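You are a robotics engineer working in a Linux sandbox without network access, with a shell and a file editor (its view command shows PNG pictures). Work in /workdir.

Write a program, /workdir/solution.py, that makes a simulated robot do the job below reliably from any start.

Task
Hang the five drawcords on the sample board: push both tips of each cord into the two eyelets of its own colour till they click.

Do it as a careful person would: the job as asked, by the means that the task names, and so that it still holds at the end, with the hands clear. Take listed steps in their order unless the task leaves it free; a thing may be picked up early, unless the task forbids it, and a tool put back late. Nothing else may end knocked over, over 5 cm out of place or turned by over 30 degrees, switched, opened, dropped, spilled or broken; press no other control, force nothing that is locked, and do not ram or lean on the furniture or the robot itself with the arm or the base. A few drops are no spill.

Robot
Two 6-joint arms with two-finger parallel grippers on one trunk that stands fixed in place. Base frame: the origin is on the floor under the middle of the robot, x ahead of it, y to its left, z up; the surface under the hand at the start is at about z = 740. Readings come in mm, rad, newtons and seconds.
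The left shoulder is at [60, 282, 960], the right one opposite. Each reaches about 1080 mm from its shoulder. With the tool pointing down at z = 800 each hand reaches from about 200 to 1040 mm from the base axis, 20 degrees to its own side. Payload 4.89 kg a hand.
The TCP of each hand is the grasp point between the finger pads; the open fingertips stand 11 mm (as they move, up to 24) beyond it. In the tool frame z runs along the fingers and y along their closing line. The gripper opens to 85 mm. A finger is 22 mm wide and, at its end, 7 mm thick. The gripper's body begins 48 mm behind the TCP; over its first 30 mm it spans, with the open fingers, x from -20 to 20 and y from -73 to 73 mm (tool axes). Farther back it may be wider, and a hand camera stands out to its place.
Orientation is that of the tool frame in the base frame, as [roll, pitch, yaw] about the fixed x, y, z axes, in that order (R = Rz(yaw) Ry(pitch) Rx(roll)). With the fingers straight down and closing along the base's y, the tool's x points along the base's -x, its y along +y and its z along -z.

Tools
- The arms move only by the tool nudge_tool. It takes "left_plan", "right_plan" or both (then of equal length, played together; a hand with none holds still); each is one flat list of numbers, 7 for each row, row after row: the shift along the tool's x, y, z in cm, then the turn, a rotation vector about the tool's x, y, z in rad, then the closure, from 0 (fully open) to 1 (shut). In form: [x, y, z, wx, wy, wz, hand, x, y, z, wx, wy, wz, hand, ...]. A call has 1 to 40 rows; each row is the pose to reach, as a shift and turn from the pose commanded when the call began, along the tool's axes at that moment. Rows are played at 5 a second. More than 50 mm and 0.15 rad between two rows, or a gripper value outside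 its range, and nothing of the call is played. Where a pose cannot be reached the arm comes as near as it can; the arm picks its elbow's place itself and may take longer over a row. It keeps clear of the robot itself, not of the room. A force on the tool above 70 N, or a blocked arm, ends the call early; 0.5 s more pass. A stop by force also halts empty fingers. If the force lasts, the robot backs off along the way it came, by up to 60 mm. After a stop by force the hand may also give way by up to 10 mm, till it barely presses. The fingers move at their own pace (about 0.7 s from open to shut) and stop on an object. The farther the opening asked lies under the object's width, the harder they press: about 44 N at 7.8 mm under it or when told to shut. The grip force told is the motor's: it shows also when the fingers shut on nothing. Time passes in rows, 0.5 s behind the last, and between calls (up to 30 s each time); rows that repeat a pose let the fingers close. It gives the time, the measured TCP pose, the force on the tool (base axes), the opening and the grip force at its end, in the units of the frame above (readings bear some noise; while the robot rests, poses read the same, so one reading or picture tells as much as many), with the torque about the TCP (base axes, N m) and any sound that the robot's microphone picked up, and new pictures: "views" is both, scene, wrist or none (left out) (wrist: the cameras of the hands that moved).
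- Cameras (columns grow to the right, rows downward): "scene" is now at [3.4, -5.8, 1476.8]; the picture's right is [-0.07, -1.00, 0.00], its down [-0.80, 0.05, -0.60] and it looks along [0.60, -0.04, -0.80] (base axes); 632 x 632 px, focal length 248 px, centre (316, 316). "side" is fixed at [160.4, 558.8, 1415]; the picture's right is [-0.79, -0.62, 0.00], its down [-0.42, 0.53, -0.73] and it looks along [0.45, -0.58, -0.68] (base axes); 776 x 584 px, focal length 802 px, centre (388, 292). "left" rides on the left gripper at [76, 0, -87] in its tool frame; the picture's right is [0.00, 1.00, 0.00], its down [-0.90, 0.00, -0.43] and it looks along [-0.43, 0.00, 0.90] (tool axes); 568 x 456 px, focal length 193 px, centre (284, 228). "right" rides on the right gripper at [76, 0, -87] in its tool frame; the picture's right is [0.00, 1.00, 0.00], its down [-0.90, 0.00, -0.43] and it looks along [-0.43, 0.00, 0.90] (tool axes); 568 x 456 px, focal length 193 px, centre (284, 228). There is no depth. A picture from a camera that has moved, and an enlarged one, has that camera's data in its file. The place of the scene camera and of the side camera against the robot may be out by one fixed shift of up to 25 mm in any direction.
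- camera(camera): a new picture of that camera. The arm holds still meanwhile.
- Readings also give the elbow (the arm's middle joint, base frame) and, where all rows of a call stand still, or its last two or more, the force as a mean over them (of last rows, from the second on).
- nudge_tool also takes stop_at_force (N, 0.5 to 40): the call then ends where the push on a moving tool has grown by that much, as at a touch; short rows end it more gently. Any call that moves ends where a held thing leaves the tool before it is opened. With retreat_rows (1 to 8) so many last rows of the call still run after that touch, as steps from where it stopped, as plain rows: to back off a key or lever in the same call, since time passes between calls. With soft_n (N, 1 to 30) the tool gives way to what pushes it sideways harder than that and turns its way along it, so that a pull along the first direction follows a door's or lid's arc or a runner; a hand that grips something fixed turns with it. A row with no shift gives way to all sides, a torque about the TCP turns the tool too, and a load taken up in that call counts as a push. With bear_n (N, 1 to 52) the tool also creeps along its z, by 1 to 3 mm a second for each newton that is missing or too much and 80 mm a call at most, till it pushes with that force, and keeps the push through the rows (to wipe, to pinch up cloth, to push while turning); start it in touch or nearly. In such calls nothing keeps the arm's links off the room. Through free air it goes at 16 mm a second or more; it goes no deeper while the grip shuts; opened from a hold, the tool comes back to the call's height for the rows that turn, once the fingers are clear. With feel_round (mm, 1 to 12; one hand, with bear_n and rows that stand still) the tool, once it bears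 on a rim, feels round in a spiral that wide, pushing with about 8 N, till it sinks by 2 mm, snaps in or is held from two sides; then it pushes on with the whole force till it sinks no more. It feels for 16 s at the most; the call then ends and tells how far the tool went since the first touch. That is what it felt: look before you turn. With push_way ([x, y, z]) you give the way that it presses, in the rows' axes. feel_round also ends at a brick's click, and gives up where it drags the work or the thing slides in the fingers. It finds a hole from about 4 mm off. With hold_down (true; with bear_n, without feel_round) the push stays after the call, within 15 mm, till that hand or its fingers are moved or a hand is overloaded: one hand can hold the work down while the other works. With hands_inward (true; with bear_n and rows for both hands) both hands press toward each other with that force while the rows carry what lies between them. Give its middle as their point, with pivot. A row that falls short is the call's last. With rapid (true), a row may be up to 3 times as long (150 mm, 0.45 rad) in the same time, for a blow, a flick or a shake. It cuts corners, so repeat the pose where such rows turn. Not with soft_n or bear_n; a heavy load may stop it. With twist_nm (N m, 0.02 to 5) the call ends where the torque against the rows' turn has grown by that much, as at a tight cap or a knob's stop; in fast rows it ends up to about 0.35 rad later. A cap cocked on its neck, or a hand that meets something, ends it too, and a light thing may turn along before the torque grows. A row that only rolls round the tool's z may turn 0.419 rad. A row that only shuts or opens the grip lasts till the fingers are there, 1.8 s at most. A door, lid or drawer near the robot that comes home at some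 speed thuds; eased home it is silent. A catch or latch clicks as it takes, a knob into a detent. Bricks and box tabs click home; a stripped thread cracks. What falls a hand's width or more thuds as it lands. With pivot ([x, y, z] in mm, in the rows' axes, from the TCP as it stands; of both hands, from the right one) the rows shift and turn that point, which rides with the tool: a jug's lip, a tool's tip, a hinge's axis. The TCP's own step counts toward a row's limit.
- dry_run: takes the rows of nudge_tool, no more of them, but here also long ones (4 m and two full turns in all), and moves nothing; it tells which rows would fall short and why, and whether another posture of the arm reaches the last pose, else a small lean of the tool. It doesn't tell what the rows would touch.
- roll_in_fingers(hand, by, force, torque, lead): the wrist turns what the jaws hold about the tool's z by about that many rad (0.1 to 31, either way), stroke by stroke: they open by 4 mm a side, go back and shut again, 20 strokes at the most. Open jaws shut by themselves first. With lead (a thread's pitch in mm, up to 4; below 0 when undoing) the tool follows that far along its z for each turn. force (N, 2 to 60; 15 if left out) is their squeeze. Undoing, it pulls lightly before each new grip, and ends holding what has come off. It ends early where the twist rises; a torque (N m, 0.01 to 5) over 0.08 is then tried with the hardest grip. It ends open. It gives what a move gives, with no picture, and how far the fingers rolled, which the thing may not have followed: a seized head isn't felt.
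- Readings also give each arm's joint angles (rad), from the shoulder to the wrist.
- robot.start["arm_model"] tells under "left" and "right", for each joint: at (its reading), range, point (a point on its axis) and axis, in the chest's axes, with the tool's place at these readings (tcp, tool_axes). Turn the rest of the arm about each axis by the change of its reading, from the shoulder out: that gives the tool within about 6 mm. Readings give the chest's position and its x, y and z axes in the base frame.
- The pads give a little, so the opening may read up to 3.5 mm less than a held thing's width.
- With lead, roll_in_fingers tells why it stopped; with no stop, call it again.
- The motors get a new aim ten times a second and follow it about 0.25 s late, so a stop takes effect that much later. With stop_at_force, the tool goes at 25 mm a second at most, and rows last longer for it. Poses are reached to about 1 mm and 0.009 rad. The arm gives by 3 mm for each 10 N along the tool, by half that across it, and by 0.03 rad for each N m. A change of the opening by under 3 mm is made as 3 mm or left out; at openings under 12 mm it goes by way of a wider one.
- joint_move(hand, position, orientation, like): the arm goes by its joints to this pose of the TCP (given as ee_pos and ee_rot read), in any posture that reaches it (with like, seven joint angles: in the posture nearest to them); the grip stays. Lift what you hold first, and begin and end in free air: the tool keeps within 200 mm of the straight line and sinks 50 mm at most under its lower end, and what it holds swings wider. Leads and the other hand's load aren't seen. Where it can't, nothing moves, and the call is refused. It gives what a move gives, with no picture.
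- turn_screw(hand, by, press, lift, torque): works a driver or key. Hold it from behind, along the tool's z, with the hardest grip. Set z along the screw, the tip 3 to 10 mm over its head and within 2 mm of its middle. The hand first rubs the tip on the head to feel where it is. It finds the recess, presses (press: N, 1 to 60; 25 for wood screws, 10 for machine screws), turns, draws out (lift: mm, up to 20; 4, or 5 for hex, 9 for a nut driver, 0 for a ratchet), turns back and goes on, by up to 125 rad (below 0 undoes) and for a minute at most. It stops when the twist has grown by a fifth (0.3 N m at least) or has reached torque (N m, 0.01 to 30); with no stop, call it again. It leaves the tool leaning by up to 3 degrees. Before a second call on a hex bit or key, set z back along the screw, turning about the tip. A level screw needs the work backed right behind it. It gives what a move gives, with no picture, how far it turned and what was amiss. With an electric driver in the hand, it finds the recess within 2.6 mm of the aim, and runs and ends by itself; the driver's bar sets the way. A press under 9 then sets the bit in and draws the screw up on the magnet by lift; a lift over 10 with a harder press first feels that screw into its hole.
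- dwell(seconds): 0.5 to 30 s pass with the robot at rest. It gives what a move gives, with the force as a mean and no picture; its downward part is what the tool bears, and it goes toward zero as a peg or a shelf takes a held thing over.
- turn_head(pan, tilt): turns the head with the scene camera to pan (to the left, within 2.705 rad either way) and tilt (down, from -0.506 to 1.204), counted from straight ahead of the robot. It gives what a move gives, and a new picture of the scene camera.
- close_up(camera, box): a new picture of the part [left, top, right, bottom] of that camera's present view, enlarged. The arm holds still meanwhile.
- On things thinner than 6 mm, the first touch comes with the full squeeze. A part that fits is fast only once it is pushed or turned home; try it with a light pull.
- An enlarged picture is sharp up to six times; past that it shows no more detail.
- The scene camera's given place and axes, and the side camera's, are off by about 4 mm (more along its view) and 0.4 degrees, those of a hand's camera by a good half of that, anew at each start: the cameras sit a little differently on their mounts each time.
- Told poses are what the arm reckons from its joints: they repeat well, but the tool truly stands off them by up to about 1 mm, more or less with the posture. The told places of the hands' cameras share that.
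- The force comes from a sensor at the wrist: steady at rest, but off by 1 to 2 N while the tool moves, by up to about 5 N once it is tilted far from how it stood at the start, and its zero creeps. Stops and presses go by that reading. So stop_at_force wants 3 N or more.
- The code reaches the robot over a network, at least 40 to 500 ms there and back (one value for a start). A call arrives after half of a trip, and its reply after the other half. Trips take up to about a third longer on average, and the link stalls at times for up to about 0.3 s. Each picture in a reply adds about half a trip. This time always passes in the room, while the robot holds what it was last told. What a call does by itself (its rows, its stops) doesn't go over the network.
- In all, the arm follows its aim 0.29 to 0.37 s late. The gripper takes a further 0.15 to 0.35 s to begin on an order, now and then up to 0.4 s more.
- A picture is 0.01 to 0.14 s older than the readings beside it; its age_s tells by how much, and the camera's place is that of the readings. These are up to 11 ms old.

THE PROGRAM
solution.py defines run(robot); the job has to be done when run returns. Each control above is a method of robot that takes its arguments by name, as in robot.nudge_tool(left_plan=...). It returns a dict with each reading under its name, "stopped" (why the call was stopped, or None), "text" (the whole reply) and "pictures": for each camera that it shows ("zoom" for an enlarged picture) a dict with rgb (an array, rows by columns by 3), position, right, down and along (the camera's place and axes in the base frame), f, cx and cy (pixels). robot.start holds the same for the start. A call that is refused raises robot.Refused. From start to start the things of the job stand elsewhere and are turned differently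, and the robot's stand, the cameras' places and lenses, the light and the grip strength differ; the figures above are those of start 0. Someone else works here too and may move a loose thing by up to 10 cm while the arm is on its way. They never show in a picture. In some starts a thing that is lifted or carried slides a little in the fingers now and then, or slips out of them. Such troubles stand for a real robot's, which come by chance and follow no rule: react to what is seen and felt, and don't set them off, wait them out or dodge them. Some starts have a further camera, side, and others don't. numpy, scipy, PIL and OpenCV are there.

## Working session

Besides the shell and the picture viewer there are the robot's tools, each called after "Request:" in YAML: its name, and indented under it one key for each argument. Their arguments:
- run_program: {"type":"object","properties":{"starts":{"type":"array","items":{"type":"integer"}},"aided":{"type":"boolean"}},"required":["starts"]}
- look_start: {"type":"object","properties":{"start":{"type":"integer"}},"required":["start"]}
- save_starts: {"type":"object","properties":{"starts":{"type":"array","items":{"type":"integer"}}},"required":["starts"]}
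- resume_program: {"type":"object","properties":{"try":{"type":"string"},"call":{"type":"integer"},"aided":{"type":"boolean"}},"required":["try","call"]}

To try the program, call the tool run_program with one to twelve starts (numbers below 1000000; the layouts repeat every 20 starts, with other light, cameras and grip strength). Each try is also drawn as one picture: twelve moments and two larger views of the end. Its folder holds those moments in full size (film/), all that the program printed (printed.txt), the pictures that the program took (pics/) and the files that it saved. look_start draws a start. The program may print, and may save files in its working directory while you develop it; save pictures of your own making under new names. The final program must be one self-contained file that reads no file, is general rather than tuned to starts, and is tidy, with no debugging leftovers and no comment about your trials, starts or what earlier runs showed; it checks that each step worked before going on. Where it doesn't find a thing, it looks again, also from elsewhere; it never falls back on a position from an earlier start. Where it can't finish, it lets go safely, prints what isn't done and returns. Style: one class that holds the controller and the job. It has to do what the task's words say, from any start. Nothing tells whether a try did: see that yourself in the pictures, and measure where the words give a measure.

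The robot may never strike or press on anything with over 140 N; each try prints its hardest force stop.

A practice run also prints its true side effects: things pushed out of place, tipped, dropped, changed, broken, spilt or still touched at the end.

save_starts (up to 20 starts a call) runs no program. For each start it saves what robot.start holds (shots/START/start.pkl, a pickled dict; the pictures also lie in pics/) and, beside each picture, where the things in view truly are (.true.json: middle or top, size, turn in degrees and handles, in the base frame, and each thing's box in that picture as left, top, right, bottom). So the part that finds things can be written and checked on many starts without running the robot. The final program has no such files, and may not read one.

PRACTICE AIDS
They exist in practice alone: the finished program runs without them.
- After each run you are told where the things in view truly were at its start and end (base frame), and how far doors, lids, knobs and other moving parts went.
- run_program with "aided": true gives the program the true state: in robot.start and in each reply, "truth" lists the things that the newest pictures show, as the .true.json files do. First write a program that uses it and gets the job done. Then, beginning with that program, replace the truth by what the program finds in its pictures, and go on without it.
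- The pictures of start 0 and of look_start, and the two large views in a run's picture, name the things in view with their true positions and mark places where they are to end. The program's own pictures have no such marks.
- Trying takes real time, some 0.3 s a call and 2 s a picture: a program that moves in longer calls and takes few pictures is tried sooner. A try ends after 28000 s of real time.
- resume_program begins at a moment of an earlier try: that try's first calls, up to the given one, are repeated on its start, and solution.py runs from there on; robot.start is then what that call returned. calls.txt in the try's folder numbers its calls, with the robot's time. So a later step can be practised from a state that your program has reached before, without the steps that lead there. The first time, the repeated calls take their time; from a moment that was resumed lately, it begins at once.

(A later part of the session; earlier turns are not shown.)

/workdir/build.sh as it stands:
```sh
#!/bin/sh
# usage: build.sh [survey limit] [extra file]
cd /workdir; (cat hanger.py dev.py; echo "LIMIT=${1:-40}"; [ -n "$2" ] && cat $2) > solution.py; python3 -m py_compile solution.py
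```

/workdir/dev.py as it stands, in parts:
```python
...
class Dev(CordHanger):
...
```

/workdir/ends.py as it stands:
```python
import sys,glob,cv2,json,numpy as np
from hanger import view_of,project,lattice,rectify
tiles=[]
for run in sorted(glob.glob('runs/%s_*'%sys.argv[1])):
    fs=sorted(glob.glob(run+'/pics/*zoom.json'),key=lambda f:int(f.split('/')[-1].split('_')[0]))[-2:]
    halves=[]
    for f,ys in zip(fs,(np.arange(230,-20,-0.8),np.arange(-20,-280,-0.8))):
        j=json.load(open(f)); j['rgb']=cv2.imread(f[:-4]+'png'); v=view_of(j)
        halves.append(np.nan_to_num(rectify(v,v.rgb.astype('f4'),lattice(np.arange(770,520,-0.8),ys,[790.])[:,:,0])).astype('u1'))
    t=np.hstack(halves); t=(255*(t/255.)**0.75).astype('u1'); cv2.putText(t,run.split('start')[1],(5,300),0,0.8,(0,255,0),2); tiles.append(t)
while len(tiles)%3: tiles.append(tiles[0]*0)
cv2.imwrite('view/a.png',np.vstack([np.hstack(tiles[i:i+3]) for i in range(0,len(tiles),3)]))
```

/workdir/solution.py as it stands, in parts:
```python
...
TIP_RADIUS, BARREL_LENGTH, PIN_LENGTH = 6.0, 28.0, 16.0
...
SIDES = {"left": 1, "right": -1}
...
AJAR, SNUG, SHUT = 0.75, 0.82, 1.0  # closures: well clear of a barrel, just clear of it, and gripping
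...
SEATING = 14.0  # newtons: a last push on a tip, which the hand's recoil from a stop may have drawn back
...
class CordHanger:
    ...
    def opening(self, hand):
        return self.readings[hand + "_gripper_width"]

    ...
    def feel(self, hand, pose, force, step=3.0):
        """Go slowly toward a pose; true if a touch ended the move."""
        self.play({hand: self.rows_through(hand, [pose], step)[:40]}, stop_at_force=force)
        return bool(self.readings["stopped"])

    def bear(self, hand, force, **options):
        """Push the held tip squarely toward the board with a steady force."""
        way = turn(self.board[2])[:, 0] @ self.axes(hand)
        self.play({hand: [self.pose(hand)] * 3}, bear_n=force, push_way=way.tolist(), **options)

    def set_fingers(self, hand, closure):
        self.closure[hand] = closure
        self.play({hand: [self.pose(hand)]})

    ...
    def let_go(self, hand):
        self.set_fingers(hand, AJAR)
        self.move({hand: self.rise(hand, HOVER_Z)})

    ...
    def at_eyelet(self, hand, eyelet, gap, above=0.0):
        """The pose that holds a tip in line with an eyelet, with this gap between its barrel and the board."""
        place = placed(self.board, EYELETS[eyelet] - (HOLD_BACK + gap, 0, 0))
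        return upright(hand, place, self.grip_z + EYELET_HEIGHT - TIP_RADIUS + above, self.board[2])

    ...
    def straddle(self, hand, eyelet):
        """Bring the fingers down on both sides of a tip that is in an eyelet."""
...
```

View /workdir/view/a.png

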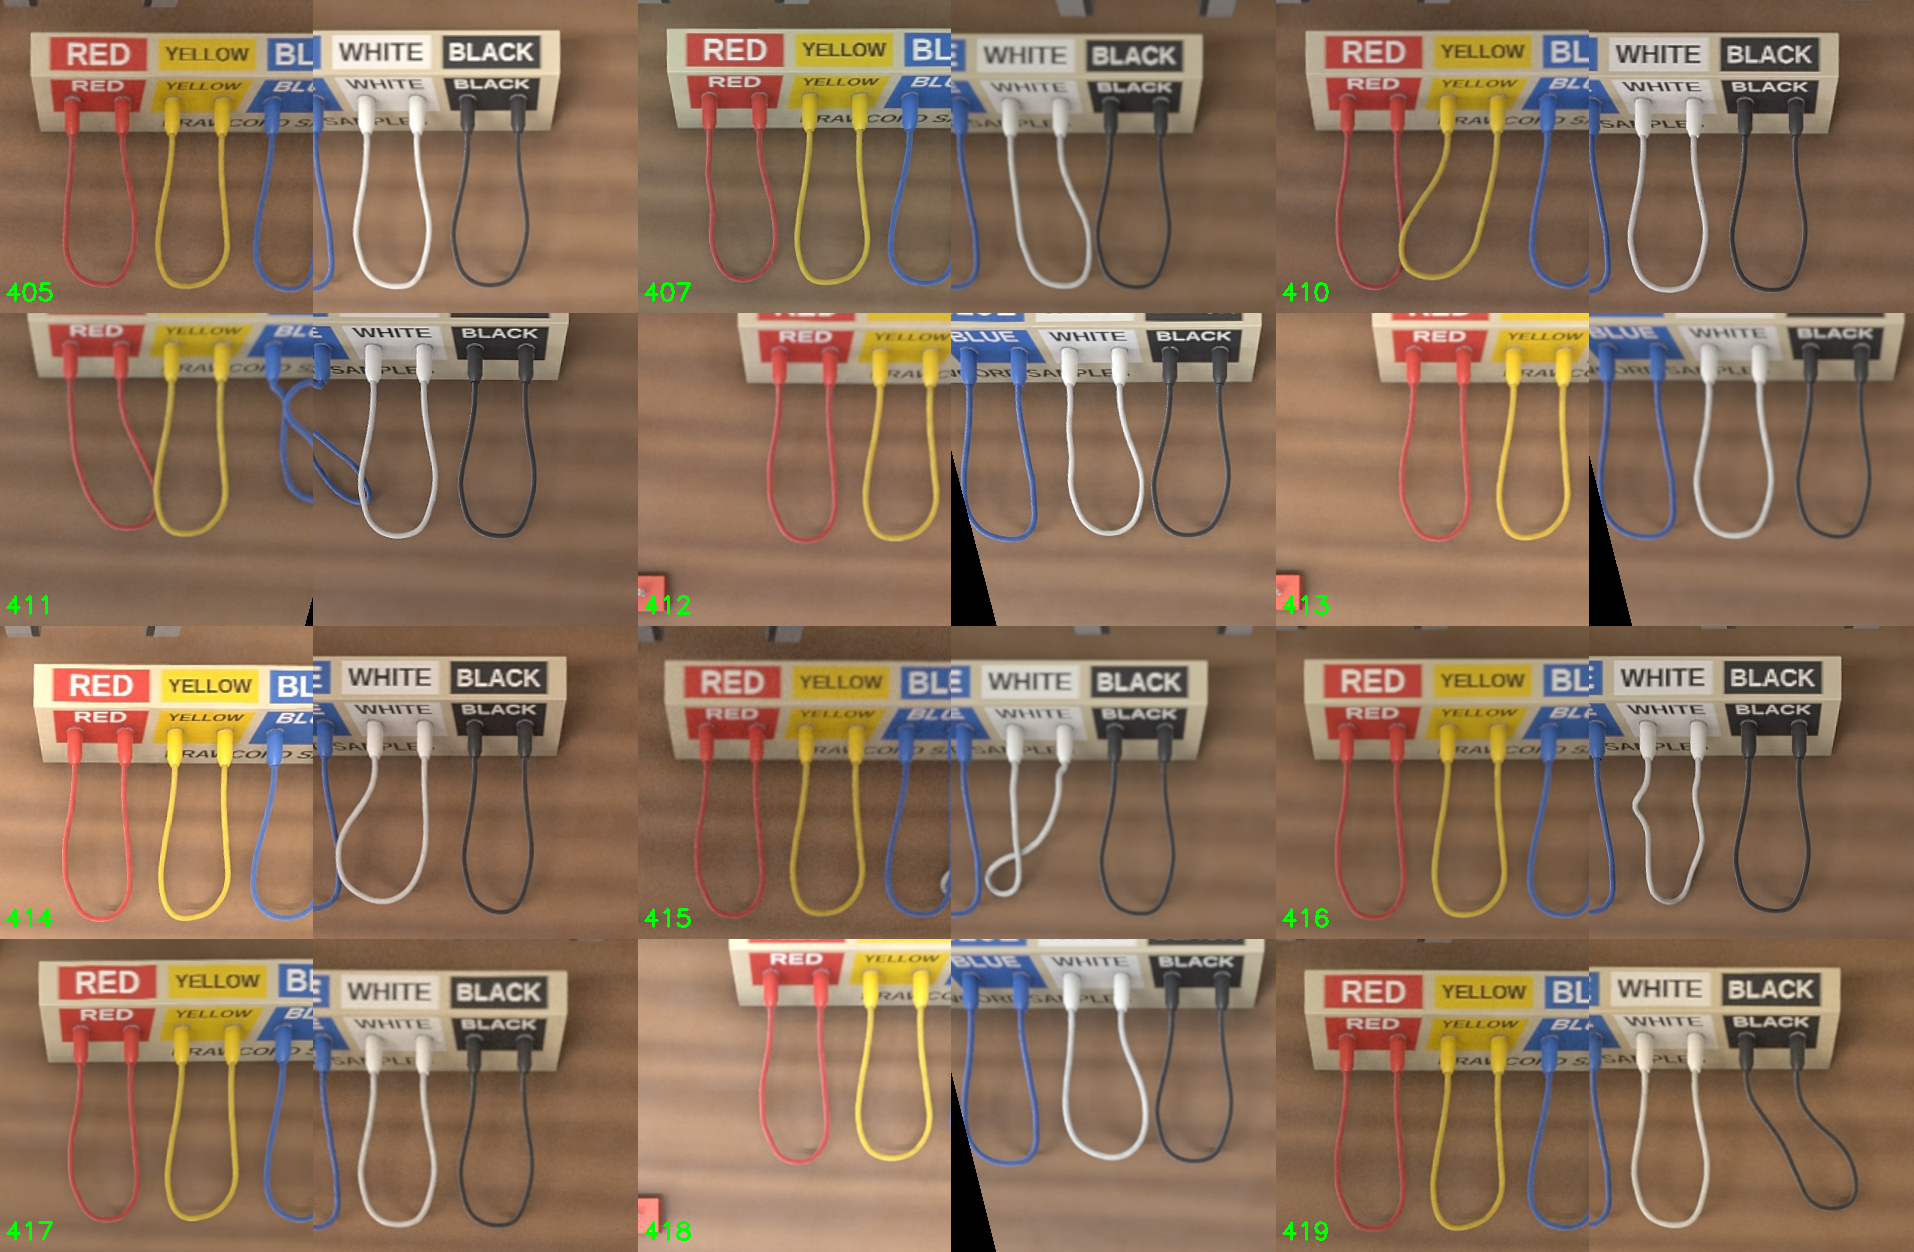

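Request:
run_program:
  starts: [400,401,402,403,404,406,408,409,431,435,425,436]

```text
start 400: the program ran to its end; ended at 432 s after 259 calls; force stops 0; side effects: none; picture: runs/074_start400/film.png
truly, at the start (base frame, mm): red drawcord middle [566.0, 104.0, 743.0]; red cord tip middle [655.0, 109.0, 746.0], turned -101.0 degrees; red cord tip middle [647.0, 68.0, 746.0], turned -101.0 degrees; yellow drawcord middle [564.0, 246.0, 743.0]; yellow cord tip middle [654.0, 247.0, 746.0], turned -106.0 degrees; yellow cord tip middle [643.0, 207.0, 746.0], turned -106.0 degrees; blue drawcord middle [496.0, -127.0, 743.0]; blue cord tip middle [574.0, -85.0, 746.0], turned -75.0 degrees; blue cord tip middle [585.0, -125.0, 746.0], turned -75.0 degrees; white drawcord middle [560.0, -23.0, 743.0]; white cord tip middle [640.0, 15.0, 746.0], turned -78.0 degrees; white cord tip middle [649.0, -26.0, 746.0], turned -78.0 degrees; black drawcord middle [573.0, -237.0, 743.0]; black cord tip middle [656.0, -204.0, 746.0], turned -82.0 degrees; black cord tip middle [662.0, -245.0, 746.0], turned -82.0 degrees; large lock spring middle [500.0, 290.0, 763.0], turned -90.0 degrees
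truly, at the end (base frame, mm): red drawcord middle [599.0, 153.0, 780.0]; red cord tip middle [684.0, 172.0, 792.0], turned -90.0 degrees; red cord tip middle [684.0, 132.0, 792.0], turned -90.0 degrees; yellow drawcord middle [599.0, 68.0, 780.0]; yellow cord tip middle [684.0, 92.0, 792.0], turned -90.0 degrees; yellow cord tip middle [684.0, 52.0, 792.0], turned -90.0 degrees; blue drawcord middle [598.0, -7.0, 781.0]; blue cord tip middle [684.0, 12.0, 792.0], turned -90.0 degrees; blue cord tip middle [684.0, -28.0, 792.0], turned -90.0 degrees; white drawcord middle [599.0, -86.0, 781.0]; white cord tip middle [684.0, -68.0, 792.0], turned -90.0 degrees; white cord tip middle [684.0, -108.0, 792.0], turned -90.0 degrees; black drawcord middle [599.0, -166.0, 782.0]; black cord tip middle [684.0, -148.0, 792.0], turned -90.0 degrees; black cord tip middle [684.0, -188.0, 792.0], turned -90.0 degrees; large lock spring middle [500.0, 290.0, 763.0], turned -90.0 degrees
All five cords are hung.

start 401: the program ran to its end; ended at 512 s after 299 calls; force stops 0; side effects: none; picture: runs/074_start401/film.png
truly, at the start (base frame, mm): red drawcord middle [509.0, 51.0, 743.0]; red cord tip middle [583.0, 101.0, 746.0], turned -70.0 degrees; red cord tip middle [597.0, 62.0, 746.0], turned -70.0 degrees; yellow drawcord middle [569.0, 149.0, 743.0]; yellow cord tip middle [658.0, 154.0, 746.0], turned -100.0 degrees; yellow cord tip middle [650.0, 113.0, 746.0], turned -100.0 degrees; blue drawcord middle [487.0, -63.0, 743.0]; blue cord tip middle [576.0, -63.0, 746.0], turned -104.0 degrees; blue cord tip middle [566.0, -104.0, 746.0], turned -104.0 degrees; white drawcord middle [577.0, -87.0, 746.0]; white cord tip middle [663.0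, -85.0, 746.0], turned -99.0 degrees; white cord tip middle [656.0, -126.0, 746.0], turned -99.0 degrees; black drawcord middle [634.0, -270.0, 743.0]; black cord tip middle [718.0, -241.0, 746.0], turned -84.0 degrees; black cord tip middle [722.0, -283.0, 746.0], turned -84.0 degrees; large lock spring middle [500.0, 290.0, 763.0], turned -90.0 degrees
truly, at the end (base frame, mm): red drawcord middle [599.0, 153.0, 781.0]; red cord tip middle [684.0, 172.0, 792.0], turned -90.0 degrees; red cord tip middle [684.0, 132.0, 792.0], turned -90.0 degrees; yellow drawcord middle [599.0, 73.0, 781.0]; yellow cord tip middle [684.0, 92.0, 792.0], turned -90.0 degrees; yellow cord tip middle [684.0, 52.0, 792.0], turned -90.0 degrees; blue drawcord middle [599.0, -7.0, 781.0]; blue cord tip middle [684.0, 12.0, 792.0], turned -90.0 degrees; blue cord tip middle [684.0, -28.0, 792.0], turned -90.0 degrees; white drawcord middle [599.0, -82.0, 785.0]; white cord tip middle [684.0, -68.0, 792.0], turned -90.0 degrees; white cord tip middle [684.0, -108.0, 792.0], turned -90.0 degrees; black drawcord middle [599.0, -166.0, 781.0]; black cord tip middle [684.0, -148.0, 792.0], turned -90.0 degrees; black cord tip middle [684.0, -188.0, 792.0], turned -90.0 degrees; large lock spring middle [500.0, 290.0, 763.0], turned -90.0 degrees
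All five cords are hung.

start 402: the program ran to its end; ended at 529 s after 298 calls; force stops 0; side effects: none; picture: runs/074_start402/film.png
truly, at the start (base frame, mm): red drawcord middle [550.0, 111.0, 743.0]; red cord tip middle [639.0, 100.0, 746.0], turned -111.0 degrees; red cord tip middle [624.0, 61.0, 746.0], turned -111.0 degrees; yellow drawcord middle [511.0, 201.0, 743.0]; yellow cord tip middle [594.0, 233.0, 746.0], turned -83.0 degrees; yellow cord tip middle [599.0, 191.0, 746.0], turned -83.0 degrees; blue drawcord middle [537.0, -86.0, 743.0]; blue cord tip middle [626.0, -83.0, 746.0], turned -102.0 degrees; blue cord tip middle [617.0, -124.0, 746.0], turned -102.0 degrees; white drawcord middle [568.0, -9.0, 743.0]; white cord tip middle [653.0, 17.0, 746.0], turned -87.0 degrees; white cord tip middle [655.0, -25.0, 746.0], turned -87.0 degrees; black drawcord middle [653.0, -286.0, 743.0]; black cord tip middle [721.0, -229.0, 746.0], turned -63.0 degrees; black cord tip middle [740.0, -266.0, 746.0], turned -63.0 degrees; large lock housing middle [685.0, 374.0, 766.0], turned -90.0 degrees
truly, at the end (base frame, mm): red drawcord middle [599.0, 153.0, 781.0]; red cord tip middle [684.0, 172.0, 792.0], turned -90.0 degrees; red cord tip middle [684.0, 132.0, 792.0], turned -90.0 degrees; yellow drawcord middle [599.0, 73.0, 781.0]; yellow cord tip middle [684.0, 92.0, 792.0], turned -90.0 degrees; yellow cord tip middle [684.0, 52.0, 792.0], turned -90.0 degrees; blue drawcord middle [599.0, -6.0, 780.0]; blue cord tip middle [684.0, 12.0, 792.0], turned -90.0 degrees; blue cord tip middle [684.0, -28.0, 792.0], turned -90.0 degrees; white drawcord middle [599.0, -85.0, 781.0]; white cord tip middle [684.0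, -68.0, 792.0], turned -90.0 degrees; white cord tip middle [684.0, -108.0, 792.0], turned -90.0 degrees; black drawcord middle [599.0, -166.0, 781.0]; black cord tip middle [684.0, -148.0, 792.0], turned -90.0 degrees; black cord tip middle [684.0, -188.0, 792.0], turned -90.0 degrees; large lock spring middle [500.0, 290.0, 763.0], turned -90.0 degrees
All five cords are hung.

start 403: the program ran to its end; ended at 519 s after 281 calls; force stops 0; side effects: none; picture: runs/074_start403/film.png
truly, at the start (base frame, mm): red drawcord middle [558.0, 44.0, 743.0]; red cord tip middle [621.0, 106.0, 746.0], turned -59.0 degrees; red cord tip middle [642.0, 70.0, 746.0], turned -59.0 degrees; yellow drawcord middle [555.0, 236.0, 743.0]; yellow cord tip middle [644.0, 222.0, 746.0], turned -117.0 degrees; yellow cord tip middle [626.0, 185.0, 746.0], turned -116.0 degrees; blue drawcord middle [580.0, -129.0, 743.0]; blue cord tip middle [644.0, -67.0, 746.0], turned -60.0 degrees; blue cord tip middle [665.0, -103.0, 746.0], turned -60.0 degrees; white drawcord middle [496.0, -31.0, 743.0]; white cord tip middle [580.0, -2.0, 746.0], turned -84.0 degrees; white cord tip middle [584.0, -44.0, 746.0], turned -84.0 degrees; black drawcord middle [560.0, -204.0, 743.0]; black cord tip middle [636.0, -157.0, 746.0], turned -72.0 degrees; black cord tip middle [649.0, -197.0, 746.0], turned -72.0 degrees; large lock housing middle [685.0, 374.0, 766.0], turned -90.0 degrees
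truly, at the end (base frame, mm): red drawcord middle [599.0, 153.0, 780.0]; red cord tip middle [684.0, 172.0, 792.0], turned -90.0 degrees; red cord tip middle [684.0, 132.0, 792.0], turned -90.0 degrees; yellow drawcord middle [599.0, 68.0, 780.0]; yellow cord tip middle [684.0, 92.0, 792.0], turned -90.0 degrees; yellow cord tip middle [684.0, 52.0, 792.0], turned -90.0 degrees; blue drawcord middle [599.0, -7.0, 778.0]; blue cord tip middle [684.0, 12.0, 792.0], turned -90.0 degrees; blue cord tip middle [684.0, -28.0, 792.0], turned -90.0 degrees; white drawcord middle [599.0, -86.0, 781.0]; white cord tip middle [684.0, -68.0, 792.0], turned -90.0 degrees; white cord tip middle [684.0, -108.0, 792.0], turned -90.0 degrees; black drawcord middle [599.0, -166.0, 781.0]; black cord tip middle [684.0, -148.0, 792.0], turned -90.0 degrees; black cord tip middle [684.0, -188.0, 792.0], turned -90.0 degrees; large lock spring middle [499.0, 291.0, 763.0], turned -91.0 degrees
All five cords are hung.

start 404: the program ran to its end; ended at 673 s after 338 calls; force stops 0; side effects: none; picture: runs/074_start404/film.png
truly, at the start (base frame, mm): red drawcord middle [514.0, 31.0, 743.0]; red cord tip middle [579.0, 90.0, 746.0], turned -64.0 degrees; red cord tip middle [602.0, 52.0, 746.0], turned -63.0 degrees; yellow drawcord middle [635.0, 208.0, 743.0]; yellow cord tip middle [704.0, 264.0, 746.0], turned -65.0 degrees; yellow cord tip middle [722.0, 225.0, 746.0], turned -65.0 degrees; blue drawcord middle [575.0, -93.0, 743.0]; blue cord tip middle [663.0, -75.0, 746.0], turned -93.0 degrees; blue cord tip middle [661.0, -117.0, 746.0], turned -93.0 degrees; white drawcord middle [494.0, 12.0, 745.0]; white cord tip middle [586.0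, 11.0, 746.0], turned -104.0 degrees; white cord tip middle [569.0, -34.0, 746.0], turned -105.0 degrees; black drawcord middle [458.0, -212.0, 743.0]; black cord tip middle [525.0, -153.0, 746.0], turned -62.0 degrees; black cord tip middle [545.0, -190.0, 746.0], turned -62.0 degrees; large lock spring middle [500.0, 290.0, 763.0], turned -90.0 degrees
truly, at the end (base frame, mm): red drawcord middle [604.0, 159.0, 781.0]; red cord tip middle [684.0, 132.0, 792.0], turned -90.0 degrees; red cord tip middle [684.0, 172.0, 792.0], turned -90.0 degrees; yellow drawcord middle [599.0, 73.0, 781.0]; yellow cord tip middle [684.0, 92.0, 792.0], turned -90.0 degrees; yellow cord tip middle [684.0, 52.0, 792.0], turned -90.0 degrees; blue drawcord middle [599.0, -6.0, 781.0]; blue cord tip middle [684.0, 12.0, 792.0], turned -90.0 degrees; blue cord tip middle [684.0, -28.0, 792.0], turned -90.0 degrees; white drawcord middle [599.0, -87.0, 782.0]; white cord tip middle [684.0, -68.0, 792.0], turned -90.0 degrees; white cord tip middle [684.0, -108.0, 792.0], turned -90.0 degrees; black drawcord middle [599.0, -166.0, 781.0]; black cord tip middle [684.0, -148.0, 792.0], turned -90.0 degrees; black cord tip middle [684.0, -188.0, 792.0], turned -90.0 degrees; large lock spring middle [500.0, 290.0, 763.0], turned -90.0 degrees
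All five cords are hung.

start 406: the program ran to its end; ended at 573 s after 318 calls; force stops 0; side effects: none; picture: runs/074_start406/film.png
truly, at the start (base frame, mm): red drawcord middle [491.0, 39.0, 743.0]; red cord tip middle [562.0, 92.0, 746.0], turned -67.0 degrees; red cord tip middle [579.0, 53.0, 746.0], turned -67.0 degrees; yellow drawcord middle [549.0, 212.0, 743.0]; yellow cord tip middle [635.0, 233.0, 746.0], turned -90.0 degrees; yellow cord tip middle [635.0, 191.0, 746.0], turned -90.0 degrees; blue drawcord middle [584.0, -92.0, 743.0]; blue cord tip middle [669.0, -85.0, 746.0], turned -101.0 degrees; blue cord tip middle [669.0, -126.0, 746.0], turned -100.0 degrees; white drawcord middle [513.0, -23.0, 743.0]; white cord tip middle [599.0, -3.0, 746.0], turned -88.0 degrees; white cord tip middle [596.0, -24.0, 746.0], turned -75.0 degrees; black drawcord middle [550.0, -217.0, 743.0]; black cord tip middle [639.0, -213.0, 746.0], turned -101.0 degrees; black cord tip middle [631.0, -254.0, 746.0], turned -101.0 degrees; large lock spring middle [500.0, 290.0, 763.0], turned -90.0 degrees
truly, at the end (base frame, mm): red drawcord middle [599.0, 153.0, 781.0]; red cord tip middle [684.0, 172.0, 792.0], turned -90.0 degrees; red cord tip middle [684.0, 132.0, 792.0], turned -90.0 degrees; yellow drawcord middle [599.0, 73.0, 781.0]; yellow cord tip middle [684.0, 92.0, 792.0], turned -90.0 degrees; yellow cord tip middle [684.0, 52.0, 792.0], turned -90.0 degrees; blue drawcord middle [599.0, -5.0, 781.0]; blue cord tip middle [684.0, 12.0, 792.0], turned -90.0 degrees; blue cord tip middle [684.0, -28.0, 792.0], turned -90.0 degrees; white drawcord middle [599.0, -86.0, 782.0]; white cord tip middle [684.0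, -68.0, 792.0], turned -90.0 degrees; white cord tip middle [684.0, -108.0, 792.0], turned -90.0 degrees; black drawcord middle [599.0, -166.0, 781.0]; black cord tip middle [684.0, -148.0, 792.0], turned -90.0 degrees; black cord tip middle [684.0, -188.0, 792.0], turned -90.0 degrees; large lock spring middle [500.0, 290.0, 763.0], turned -90.0 degrees
All five cords are hung.

start 408: the program ran to its end; ended at 661 s after 300 calls; force stops 0; side effects: none; picture: runs/074_start408/film.png
truly, at the start (base frame, mm): red drawcord middle [535.0, 103.0, 743.0]; red cord tip middle [624.0, 106.0, 746.0], turned -102.0 degrees; red cord tip middle [615.0, 65.0, 746.0], turned -102.0 degrees; yellow drawcord middle [633.0, 278.0, 743.0]; yellow cord tip middle [723.0, 261.0, 746.0], turned -113.0 degrees; yellow cord tip middle [702.0, 226.0, 746.0], turned -112.0 degrees; blue drawcord middle [472.0, -82.0, 743.0]; blue cord tip middle [559.0, -65.0, 746.0], turned -93.0 degrees; blue cord tip middle [557.0, -107.0, 746.0], turned -93.0 degrees; white drawcord middle [543.0, 10.0, 743.0]; white cord tip middle [631.0, 14.0, 746.0], turned -101.0 degrees; white cord tip middle [623.0, -27.0, 746.0], turned -101.0 degrees; black drawcord middle [447.0, -171.0, 743.0]; black cord tip middle [533.0, -146.0, 746.0], turned -87.0 degrees; black cord tip middle [535.0, -188.0, 746.0], turned -87.0 degrees; large lock spring middle [500.0, 290.0, 763.0], turned -90.0 degrees
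truly, at the end (base frame, mm): red drawcord middle [599.0, 153.0, 781.0]; red cord tip middle [684.0, 172.0, 792.0], turned -90.0 degrees; red cord tip middle [684.0, 132.0, 792.0], turned -90.0 degrees; yellow drawcord middle [599.0, 73.0, 781.0]; yellow cord tip middle [684.0, 92.0, 792.0], turned -90.0 degrees; yellow cord tip middle [684.0, 52.0, 792.0], turned -90.0 degrees; blue drawcord middle [599.0, -7.0, 781.0]; blue cord tip middle [684.0, 12.0, 792.0], turned -90.0 degrees; blue cord tip middle [684.0, -28.0, 792.0], turned -90.0 degrees; white drawcord middle [599.0, -86.0, 781.0]; white cord tip middle [684.0, -68.0, 792.0], turned -90.0 degrees; white cord tip middle [684.0, -108.0, 792.0], turned -90.0 degrees; black drawcord middle [599.0, -167.0, 781.0]; black cord tip middle [684.0, -148.0, 792.0], turned -90.0 degrees; black cord tip middle [684.0, -188.0, 792.0], turned -90.0 degrees; large lock spring middle [500.0, 290.0, 763.0], turned -90.0 degrees
All five cords are hung.

start 409: the program ran to its end; ended at 502 s after 299 calls; force stops 0; side effects: none; picture: runs/074_start409/film.png
truly, at the start (base frame, mm): red drawcord middle [523.0, 102.0, 743.0]; red cord tip middle [612.0, 103.0, 746.0], turned -103.0 degrees; red cord tip middle [603.0, 62.0, 746.0], turned -103.0 degrees; yellow drawcord middle [501.0, 194.0, 743.0]; yellow cord tip middle [590.0, 186.0, 746.0], turned -109.0 degrees; yellow cord tip middle [576.0, 147.0, 746.0], turned -109.0 degrees; blue drawcord middle [469.0, -50.0, 744.0]; blue cord tip middle [558.0, -59.0, 746.0], turned -109.0 degrees; blue cord tip middle [547.0, -88.0, 747.0], turned -102.0 degrees; white drawcord middle [556.0, -21.0, 743.0]; white cord tip middle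 [645.0, -17.0, 746.0], turned -101.0 degrees; white cord tip middle [637.0, -58.0, 746.0], turned -101.0 degrees; black drawcord middle [533.0, -103.0, 743.0]; black cord tip middle [625.0, -122.0, 746.0], turned -114.0 degrees; black cord tip middle [593.0, -168.0, 746.0], turned -121.0 degrees; spring rack middle [500.0, 347.0, 750.0], turned -90.0 degrees
truly, at the end (base frame, mm): red drawcord middle [598.0, 153.0, 782.0]; red cord tip middle [684.0, 172.0, 792.0], turned -90.0 degrees; red cord tip middle [684.0, 132.0, 792.0], turned -91.0 degrees; yellow drawcord middle [599.0, 74.0, 781.0]; yellow cord tip middle [684.0, 92.0, 792.0], turned -90.0 degrees; yellow cord tip middle [684.0, 52.0, 792.0], turned -90.0 degrees; blue drawcord middle [599.0, -6.0, 781.0]; blue cord tip middle [684.0, 12.0, 792.0], turned -90.0 degrees; blue cord tip middle [684.0, -28.0, 792.0], turned -90.0 degrees; white drawcord middle [599.0, -86.0, 781.0]; white cord tip middle [684.0, -68.0, 792.0], turned -90.0 degrees; white cord tip middle [684.0, -108.0, 792.0], turned -90.0 degrees; black drawcord middle [599.0, -166.0, 781.0]; black cord tip middle [684.0, -148.0, 792.0], turned -90.0 degrees; black cord tip middle [684.0, -188.0, 792.0], turned -90.0 degrees; large lock spring middle [500.0, 328.0, 763.0], turned -90.0 degrees
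All five cords are hung.

start 431: the program ran to its end; ended at 858 s after 425 calls; force stops 0; side effects: none; picture: runs/074_start431/film.png
truly, at the start (base frame, mm): red drawcord middle [622.0, 106.0, 743.0]; red cord tip middle [712.0, 94.0, 746.0], turned -121.0 degrees; red cord tip middle [691.0, 58.0, 746.0], turned -121.0 degrees; yellow drawcord middle [563.0, 161.0, 743.0]; yellow cord tip middle [650.0, 180.0, 746.0], turned -91.0 degrees; yellow cord tip middle [649.0, 138.0, 746.0], turned -91.0 degrees; blue drawcord middle [884.0, -64.0, 755.0]; blue cord tip middle [838.0, -25.0, 746.0], turned -42.0 degrees; blue cord tip middle [854.0, -70.0, 752.0], turned -69.0 degrees; white drawcord middle [630.0, -37.0, 743.0]; white cord tip middle [713.0, -69.0, 746.0], turned -125.0 degrees; white cord tip middle [689.0, -104.0, 746.0], turned -125.0 degrees; black drawcord middle [510.0, -155.0, 743.0]; black cord tip middle [599.0, -148.0, 746.0], turned -98.0 degrees; black cord tip middle [593.0, -189.0, 746.0], turned -98.0 degrees; spring rack middle [550.0, 347.0, 750.0], turned -90.0 degrees
truly, at the end (base frame, mm): red drawcord middle [651.0, 140.0, 779.0]; red cord tip middle [734.0, 172.0, 792.0], turned -90.0 degrees; red cord tip middle [734.0, 132.0, 792.0], turned -90.0 degrees; yellow drawcord middle [649.0, 74.0, 780.0]; yellow cord tip middle [734.0, 92.0, 792.0], turned -90.0 degrees; yellow cord tip middle [734.0, 53.0, 792.0], turned -91.0 degrees; blue drawcord middle [721.0, -59.0, 769.0]; blue cord tip middle [734.0, 12.0, 792.0], turned -90.0 degrees; blue cord tip middle [734.0, -28.0, 792.0], turned -90.0 degrees; white drawcord middle [649.0, -86.0, 781.0]; white cord tip middle [734.0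, -68.0, 792.0], turned -90.0 degrees; white cord tip middle [734.0, -108.0, 792.0], turned -90.0 degrees; black drawcord middle [649.0, -166.0, 781.0]; black cord tip middle [734.0, -148.0, 792.0], turned -90.0 degrees; black cord tip middle [734.0, -188.0, 792.0], turned -90.0 degrees; large lock spring middle [550.0, 328.0, 763.0], turned -90.0 degrees
All five cords are hung.

start 435: the program ran to its end; ended at 690 s after 413 calls; force stops 0; side effects: none; picture: runs/074_start435/film.png
truly, at the start (base frame, mm): red drawcord middle [489.0, 52.0, 743.0]; red cord tip middle [571.0, 86.0, 746.0], turned -81.0 degrees; red cord tip middle [577.0, 45.0, 746.0], turned -81.0 degrees; yellow drawcord middle [497.0, 161.0, 743.0]; yellow cord tip middle [568.0, 214.0, 746.0], turned -67.0 degrees; yellow cord tip middle [585.0, 175.0, 746.0], turned -67.0 degrees; blue drawcord middle [501.0, -95.0, 743.0]; blue cord tip middle [588.0, -73.0, 746.0], turned -90.0 degrees; blue cord tip middle [588.0, -115.0, 746.0], turned -90.0 degrees; white drawcord middle [929.0, -96.0, 761.0]; white cord tip middle [962.0, -68.0, 746.0], turned 34.0 degrees; white cord tip middle [969.0, -43.0, 747.0], turned 33.0 degrees; black drawcord middle [540.0, -207.0, 743.0]; black cord tip middle [628.0, -218.0, 746.0], turned -111.0 degrees; black cord tip middle [613.0, -258.0, 746.0], turned -111.0 degrees; large lock housing middle [685.0, 374.0, 766.0], turned -90.0 degrees
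truly, at the end (base frame, mm): red drawcord middle [599.0, 153.0, 780.0]; red cord tip middle [684.0, 172.0, 792.0], turned -90.0 degrees; red cord tip middle [684.0, 132.0, 792.0], turned -90.0 degrees; yellow drawcord middle [599.0, 73.0, 780.0]; yellow cord tip middle [684.0, 92.0, 792.0], turned -90.0 degrees; yellow cord tip middle [684.0, 52.0, 792.0], turned -90.0 degrees; blue drawcord middle [599.0, -7.0, 780.0]; blue cord tip middle [684.0, 12.0, 792.0], turned -90.0 degrees; blue cord tip middle [684.0, -28.0, 792.0], turned -90.0 degrees; white drawcord middle [609.0, -69.0, 776.0]; white cord tip middle [684.0, -68.0, 792.0], turned -92.0 degrees; white cord tip middle [684.0, -108.0, 792.0], turned -91.0 degrees; black drawcord middle [599.0, -167.0, 780.0]; black cord tip middle [684.0, -148.0, 792.0], turned -90.0 degrees; black cord tip middle [684.0, -188.0, 792.0], turned -90.0 degrees; large lock spring middle [500.0, 290.0, 763.0], turned -90.0 degrees
All five cords are hung.

start 425: the program ran to its end; ended at 562 s after 336 calls; force stops 0; side effects: none; picture: runs/074_start425/film.png
truly, at the start (base frame, mm): red drawcord middle [503.0, 46.0, 747.0]; red cord tip middle [588.0, 34.0, 746.0], turned 91.0 degrees; red cord tip middle [579.0, 16.0, 747.0], turned 59.0 degrees; yellow drawcord middle [563.0, 165.0, 744.0]; yellow cord tip middle [647.0, 181.0, 746.0], turned -93.0 degrees; yellow cord tip middle [649.0, 162.0, 746.0], turned -78.0 degrees; blue drawcord middle [521.0, -106.0, 743.0]; blue cord tip middle [600.0, -65.0, 746.0], turned -76.0 degrees; blue cord tip middle [610.0, -105.0, 746.0], turned -76.0 degrees; white drawcord middle [567.0, 116.0, 745.0]; white cord tip middle [644.0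, 79.0, 746.0], turned -130.0 degrees; white cord tip middle [631.0, 58.0, 746.0], turned -119.0 degrees; black drawcord middle [545.0, -241.0, 743.0]; black cord tip middle [629.0, -214.0, 746.0], turned -85.0 degrees; black cord tip middle [632.0, -256.0, 746.0], turned -85.0 degrees; large lock housing middle [685.0, 374.0, 766.0], turned -90.0 degrees
truly, at the end (base frame, mm): red drawcord middle [598.0, 151.0, 787.0]; red cord tip middle [684.0, 132.0, 792.0], turned 90.0 degrees; red cord tip middle [683.0, 172.0, 792.0], turned 90.0 degrees; yellow drawcord middle [599.0, 71.0, 781.0]; yellow cord tip middle [684.0, 92.0, 792.0], turned -90.0 degrees; yellow cord tip middle [684.0, 52.0, 792.0], turned -90.0 degrees; blue drawcord middle [598.0, -7.0, 780.0]; blue cord tip middle [684.0, 12.0, 792.0], turned -90.0 degrees; blue cord tip middle [684.0, -28.0, 792.0], turned -90.0 degrees; white drawcord middle [599.0, -86.0, 781.0]; white cord tip middle [684.0, -68.0, 792.0], turned -90.0 degrees; white cord tip middle [684.0, -108.0, 792.0], turned -90.0 degrees; black drawcord middle [599.0, -166.0, 781.0]; black cord tip middle [684.0, -148.0, 792.0], turned -90.0 degrees; black cord tip middle [684.0, -188.0, 792.0], turned -90.0 degrees; large lock spring middle [500.0, 328.0, 763.0], turned -90.0 degrees
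Setback: the fingers missed the yellow cord
Setback: the red cord can't be taken where it was seen
All five cords are hung.

start 436: the program ran to its end; ended at 539 s after 317 calls; force stops 0; side effects: none; picture: runs/074_start436/film.png
truly, at the start (base frame, mm): red drawcord middle [492.0, 72.0, 743.0]; red cord tip middle [574.0, 107.0, 746.0], turned -81.0 degrees; red cord tip middle [581.0, 66.0, 746.0], turned -81.0 degrees; yellow drawcord middle [498.0, 229.0, 743.0]; yellow cord tip middle [585.0, 208.0, 746.0], turned -117.0 degrees; yellow cord tip middle [566.0, 171.0, 746.0], turned -117.0 degrees; blue drawcord middle [479.0, -70.0, 743.0]; blue cord tip middle [568.0, -67.0, 746.0], turned -102.0 degrees; blue cord tip middle [559.0, -108.0, 746.0], turned -102.0 degrees; white drawcord middle [591.0, -61.0, 743.0]; white cord tip middle [650.0, -58.0, 746.0], turned -61.0 degrees; white cord tip middle [671.0, -94.0, 746.0], turned -61.0 degrees; black drawcord middle [531.0, -161.0, 743.0]; black cord tip middle [618.0, -178.0, 746.0], turned -115.0 degrees; black cord tip middle [601.0, -216.0, 746.0], turned -115.0 degrees; large lock spring middle [500.0, 290.0, 763.0], turned -90.0 degrees
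truly, at the end (base frame, mm): red drawcord middle [599.0, 153.0, 780.0]; red cord tip middle [684.0, 172.0, 792.0], turned -90.0 degrees; red cord tip middle [684.0, 132.0, 792.0], turned -90.0 degrees; yellow drawcord middle [599.0, 73.0, 781.0]; yellow cord tip middle [684.0, 92.0, 792.0], turned -90.0 degrees; yellow cord tip middle [684.0, 52.0, 792.0], turned -90.0 degrees; blue drawcord middle [599.0, -6.0, 780.0]; blue cord tip middle [684.0, 12.0, 792.0], turned -90.0 degrees; blue cord tip middle [684.0, -28.0, 792.0], turned -90.0 degrees; white drawcord middle [639.0, -46.0, 792.0]; white cord tip middle [684.0, -107.0, 792.0], turned -91.0 degrees; white cord tip middle [684.0, -68.0, 792.0], turned -90.0 degrees; black drawcord middle [599.0, -166.0, 780.0]; black cord tip middle [684.0, -148.0, 792.0], turned -90.0 degrees; black cord tip middle [684.0, -188.0, 792.0], turned -90.0 degrees; large lock spring middle [500.0, 290.0, 763.0], turned -90.0 degrees
All five cords are hung.
```

```bash
cd /workdir && cmp hanger.py solution.py && cmp solution.py runs/074_start436/solution.py && echo same && python3 ends.py 074
```

```text
same
```

View /workdir/view/a.png

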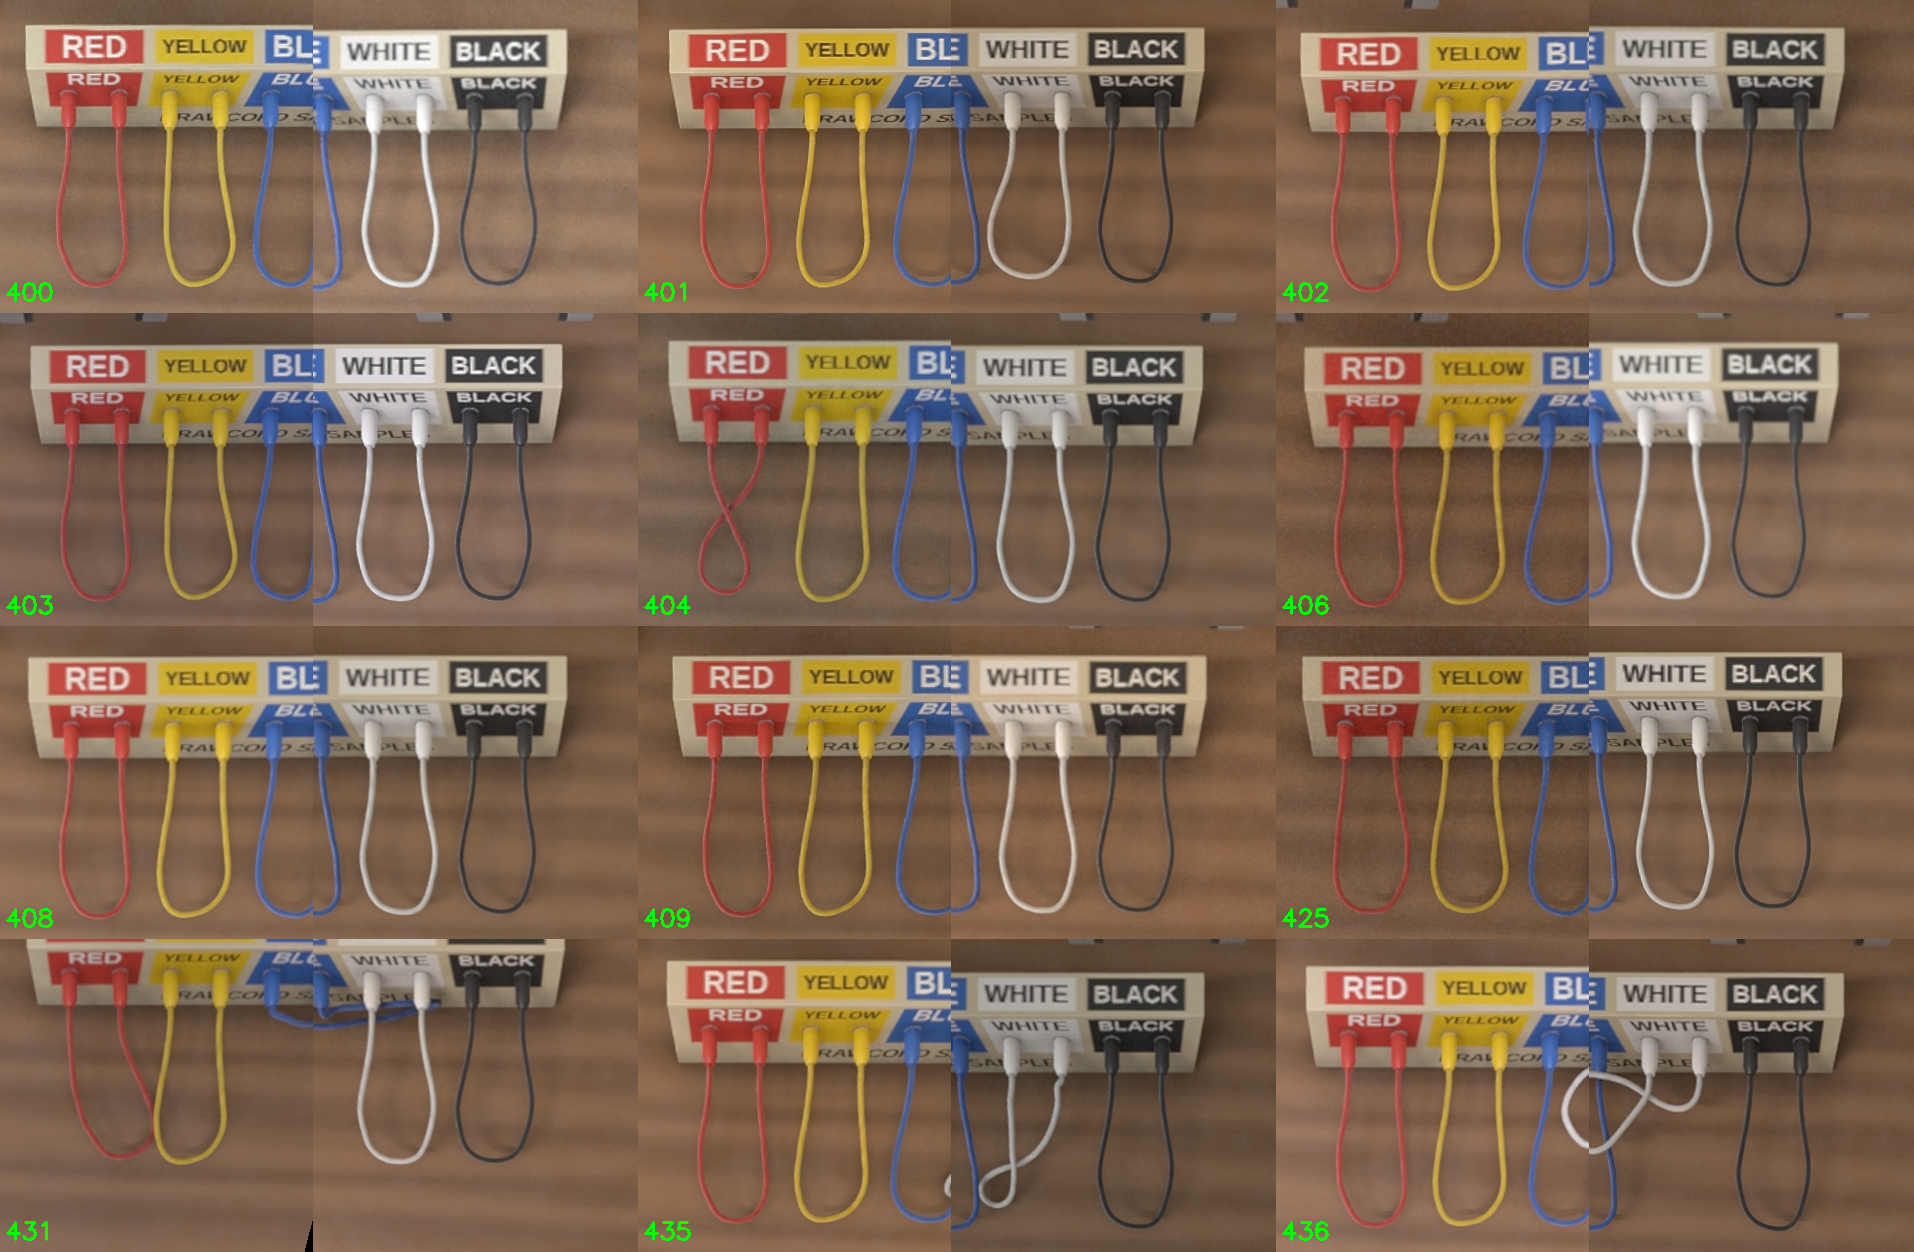

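```bash
cd /workdir && cp solution.py final_v8.py && tail -2 runs/074_start425/calls.txt && tail -2 runs/073_start405/calls.txt && cat > exp9.py <<'E'
def bare(robot):
    global LOG
    LOG=open('log.txt','w')
    pics={h:robot.camera(camera=h)['pictures'][h] for h in SIDES}
    st=dict(robot.dwell(seconds=0.5)); st['pictures']=pics
    class R:
        start=st
        def __getattr__(s,k): return getattr(robot,k)
    s=Dev(R()); s.closure={h:1-s.opening(h)/85.3 for h in SIDES}
    return s
def run(robot):
    s=bare(robot); s.board=np.array([690.3,-7.6,0.0]); k=0; h='left'
    def truth(tag):
        r=robot.camera(camera=h)
        print(tag,[t['centre'] for t in r['truth'] if t['name']=='red cord tip'],'F',s.readings[h+'_contact_force'],
              [l for l in s.readings['text'].splitlines() if l.startswith('heard')])
    truth('as left')
    s.readings=robot.dwell(seconds=30); truth('30 s later')
    s.straddle(h,k); s.set_fingers(h,SHUT); truth('gripped')
    stopped=s.feel(h,s.at_eyelet(h,k,25.0),3.0,step=0.7); truth('pulled, resisted=%s'%stopped)
    s.snapped=False
    s.feel(h,s.at_eyelet(h,k,-PIN_LENGTH),40.0); truth('pushed, new snap=%s'%s.snapped)
    s.bear(h,SEATING); s.let_go(h); truth('let go')
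    s.readings=robot.dwell(seconds=30); truth('30 s later')
E
./build.sh 45 exp9.py
```

```text
335 561.6 s close_up
336 561.8 s close_up
337 601.4 s close_up
338 601.6 s close_up
```

Request:
resume_program:
  try: "074_start425"
  call: 336
  aided: true

```text
start 425: the program ran to its end; ended at 640 s after 20 calls; force stops 0; side effects: none; picture: runs/075_start425/film.png
truly, at the start (base frame, mm): red drawcord middle [503.0, 46.0, 747.0]; red cord tip middle [588.0, 34.0, 746.0], turned 91.0 degrees; red cord tip middle [579.0, 16.0, 747.0], turned 59.0 degrees; yellow drawcord middle [563.0, 165.0, 744.0]; yellow cord tip middle [647.0, 181.0, 746.0], turned -93.0 degrees; yellow cord tip middle [649.0, 162.0, 746.0], turned -78.0 degrees; blue drawcord middle [521.0, -106.0, 743.0]; blue cord tip middle [600.0, -65.0, 746.0], turned -76.0 degrees; blue cord tip middle [610.0, -105.0, 746.0], turned -76.0 degrees; white drawcord middle [567.0, 116.0, 745.0]; white cord tip middle [644.0, 79.0, 746.0], turned -130.0 degrees; white cord tip middle [631.0, 58.0, 746.0], turned -119.0 degrees; black drawcord middle [545.0, -241.0, 743.0]; black cord tip middle [629.0, -214.0, 746.0], turned -85.0 degrees; black cord tip middle [632.0, -256.0, 746.0], turned -85.0 degrees; large lock housing middle [685.0, 374.0, 766.0], turned -90.0 degrees
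truly, at the end (base frame, mm): red drawcord middle [598.0, 152.0, 787.0]; red cord tip middle [684.0, 132.0, 792.0], turned 90.0 degrees; red cord tip middle [684.0, 172.0, 792.0], turned 90.0 degrees; yellow drawcord middle [599.0, 71.0, 781.0]; yellow cord tip middle [684.0, 92.0, 792.0], turned -90.0 degrees; yellow cord tip middle [684.0, 52.0, 792.0], turned -90.0 degrees; blue drawcord middle [598.0, -7.0, 780.0]; blue cord tip middle [684.0, 12.0, 792.0], turned -90.0 degrees; blue cord tip middle [684.0, -28.0, 792.0], turned -90.0 degrees; white drawcord middle [599.0, -86.0, 781.0]; white cord tip middle [684.0, -68.0, 792.0], turned -90.0 degrees; white cord tip middle [684.0, -108.0, 792.0], turned -90.0 degrees; black drawcord middle [599.0, -166.0, 781.0]; black cord tip middle [684.0, -148.0, 792.0], turned -90.0 degrees; black cord tip middle [684.0, -188.0, 792.0], turned -90.0 degrees; large lock housing middle [685.0, 374.0, 766.0], turned -90.0 degrees
as left [[684.0, 132.0, 792.0], [683.0, 172.0, 792.0]] F [0.4, 0.2, 0.9] []
30 s later [[684.0, 132.0, 792.0], [683.0, 172.0, 792.0]] F [0.6, 0.2, 0.9] []
gripped [[684.0, 132.0, 792.0], [683.0, 172.0, 792.0]] F [0.4, -0.1, 0.5] []
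pulled, resisted=True [[684.0, 132.0, 792.0], [683.0, 172.0, 792.0]] F [0.7, -0.2, 0.5] []
pushed, new snap=False [[684.0, 132.0, 792.0], [684.0, 172.0, 792.0]] F [-3.1, 0.3, 2.2] []
let go [[684.0, 132.0, 792.0], [684.0, 172.0, 792.0]] F [0.7, 0.6, -0.2] []
30 s later [[684.0, 132.0, 792.0], [684.0, 172.0, 792.0]] F [0.5, 0.7, -0.4] []
```

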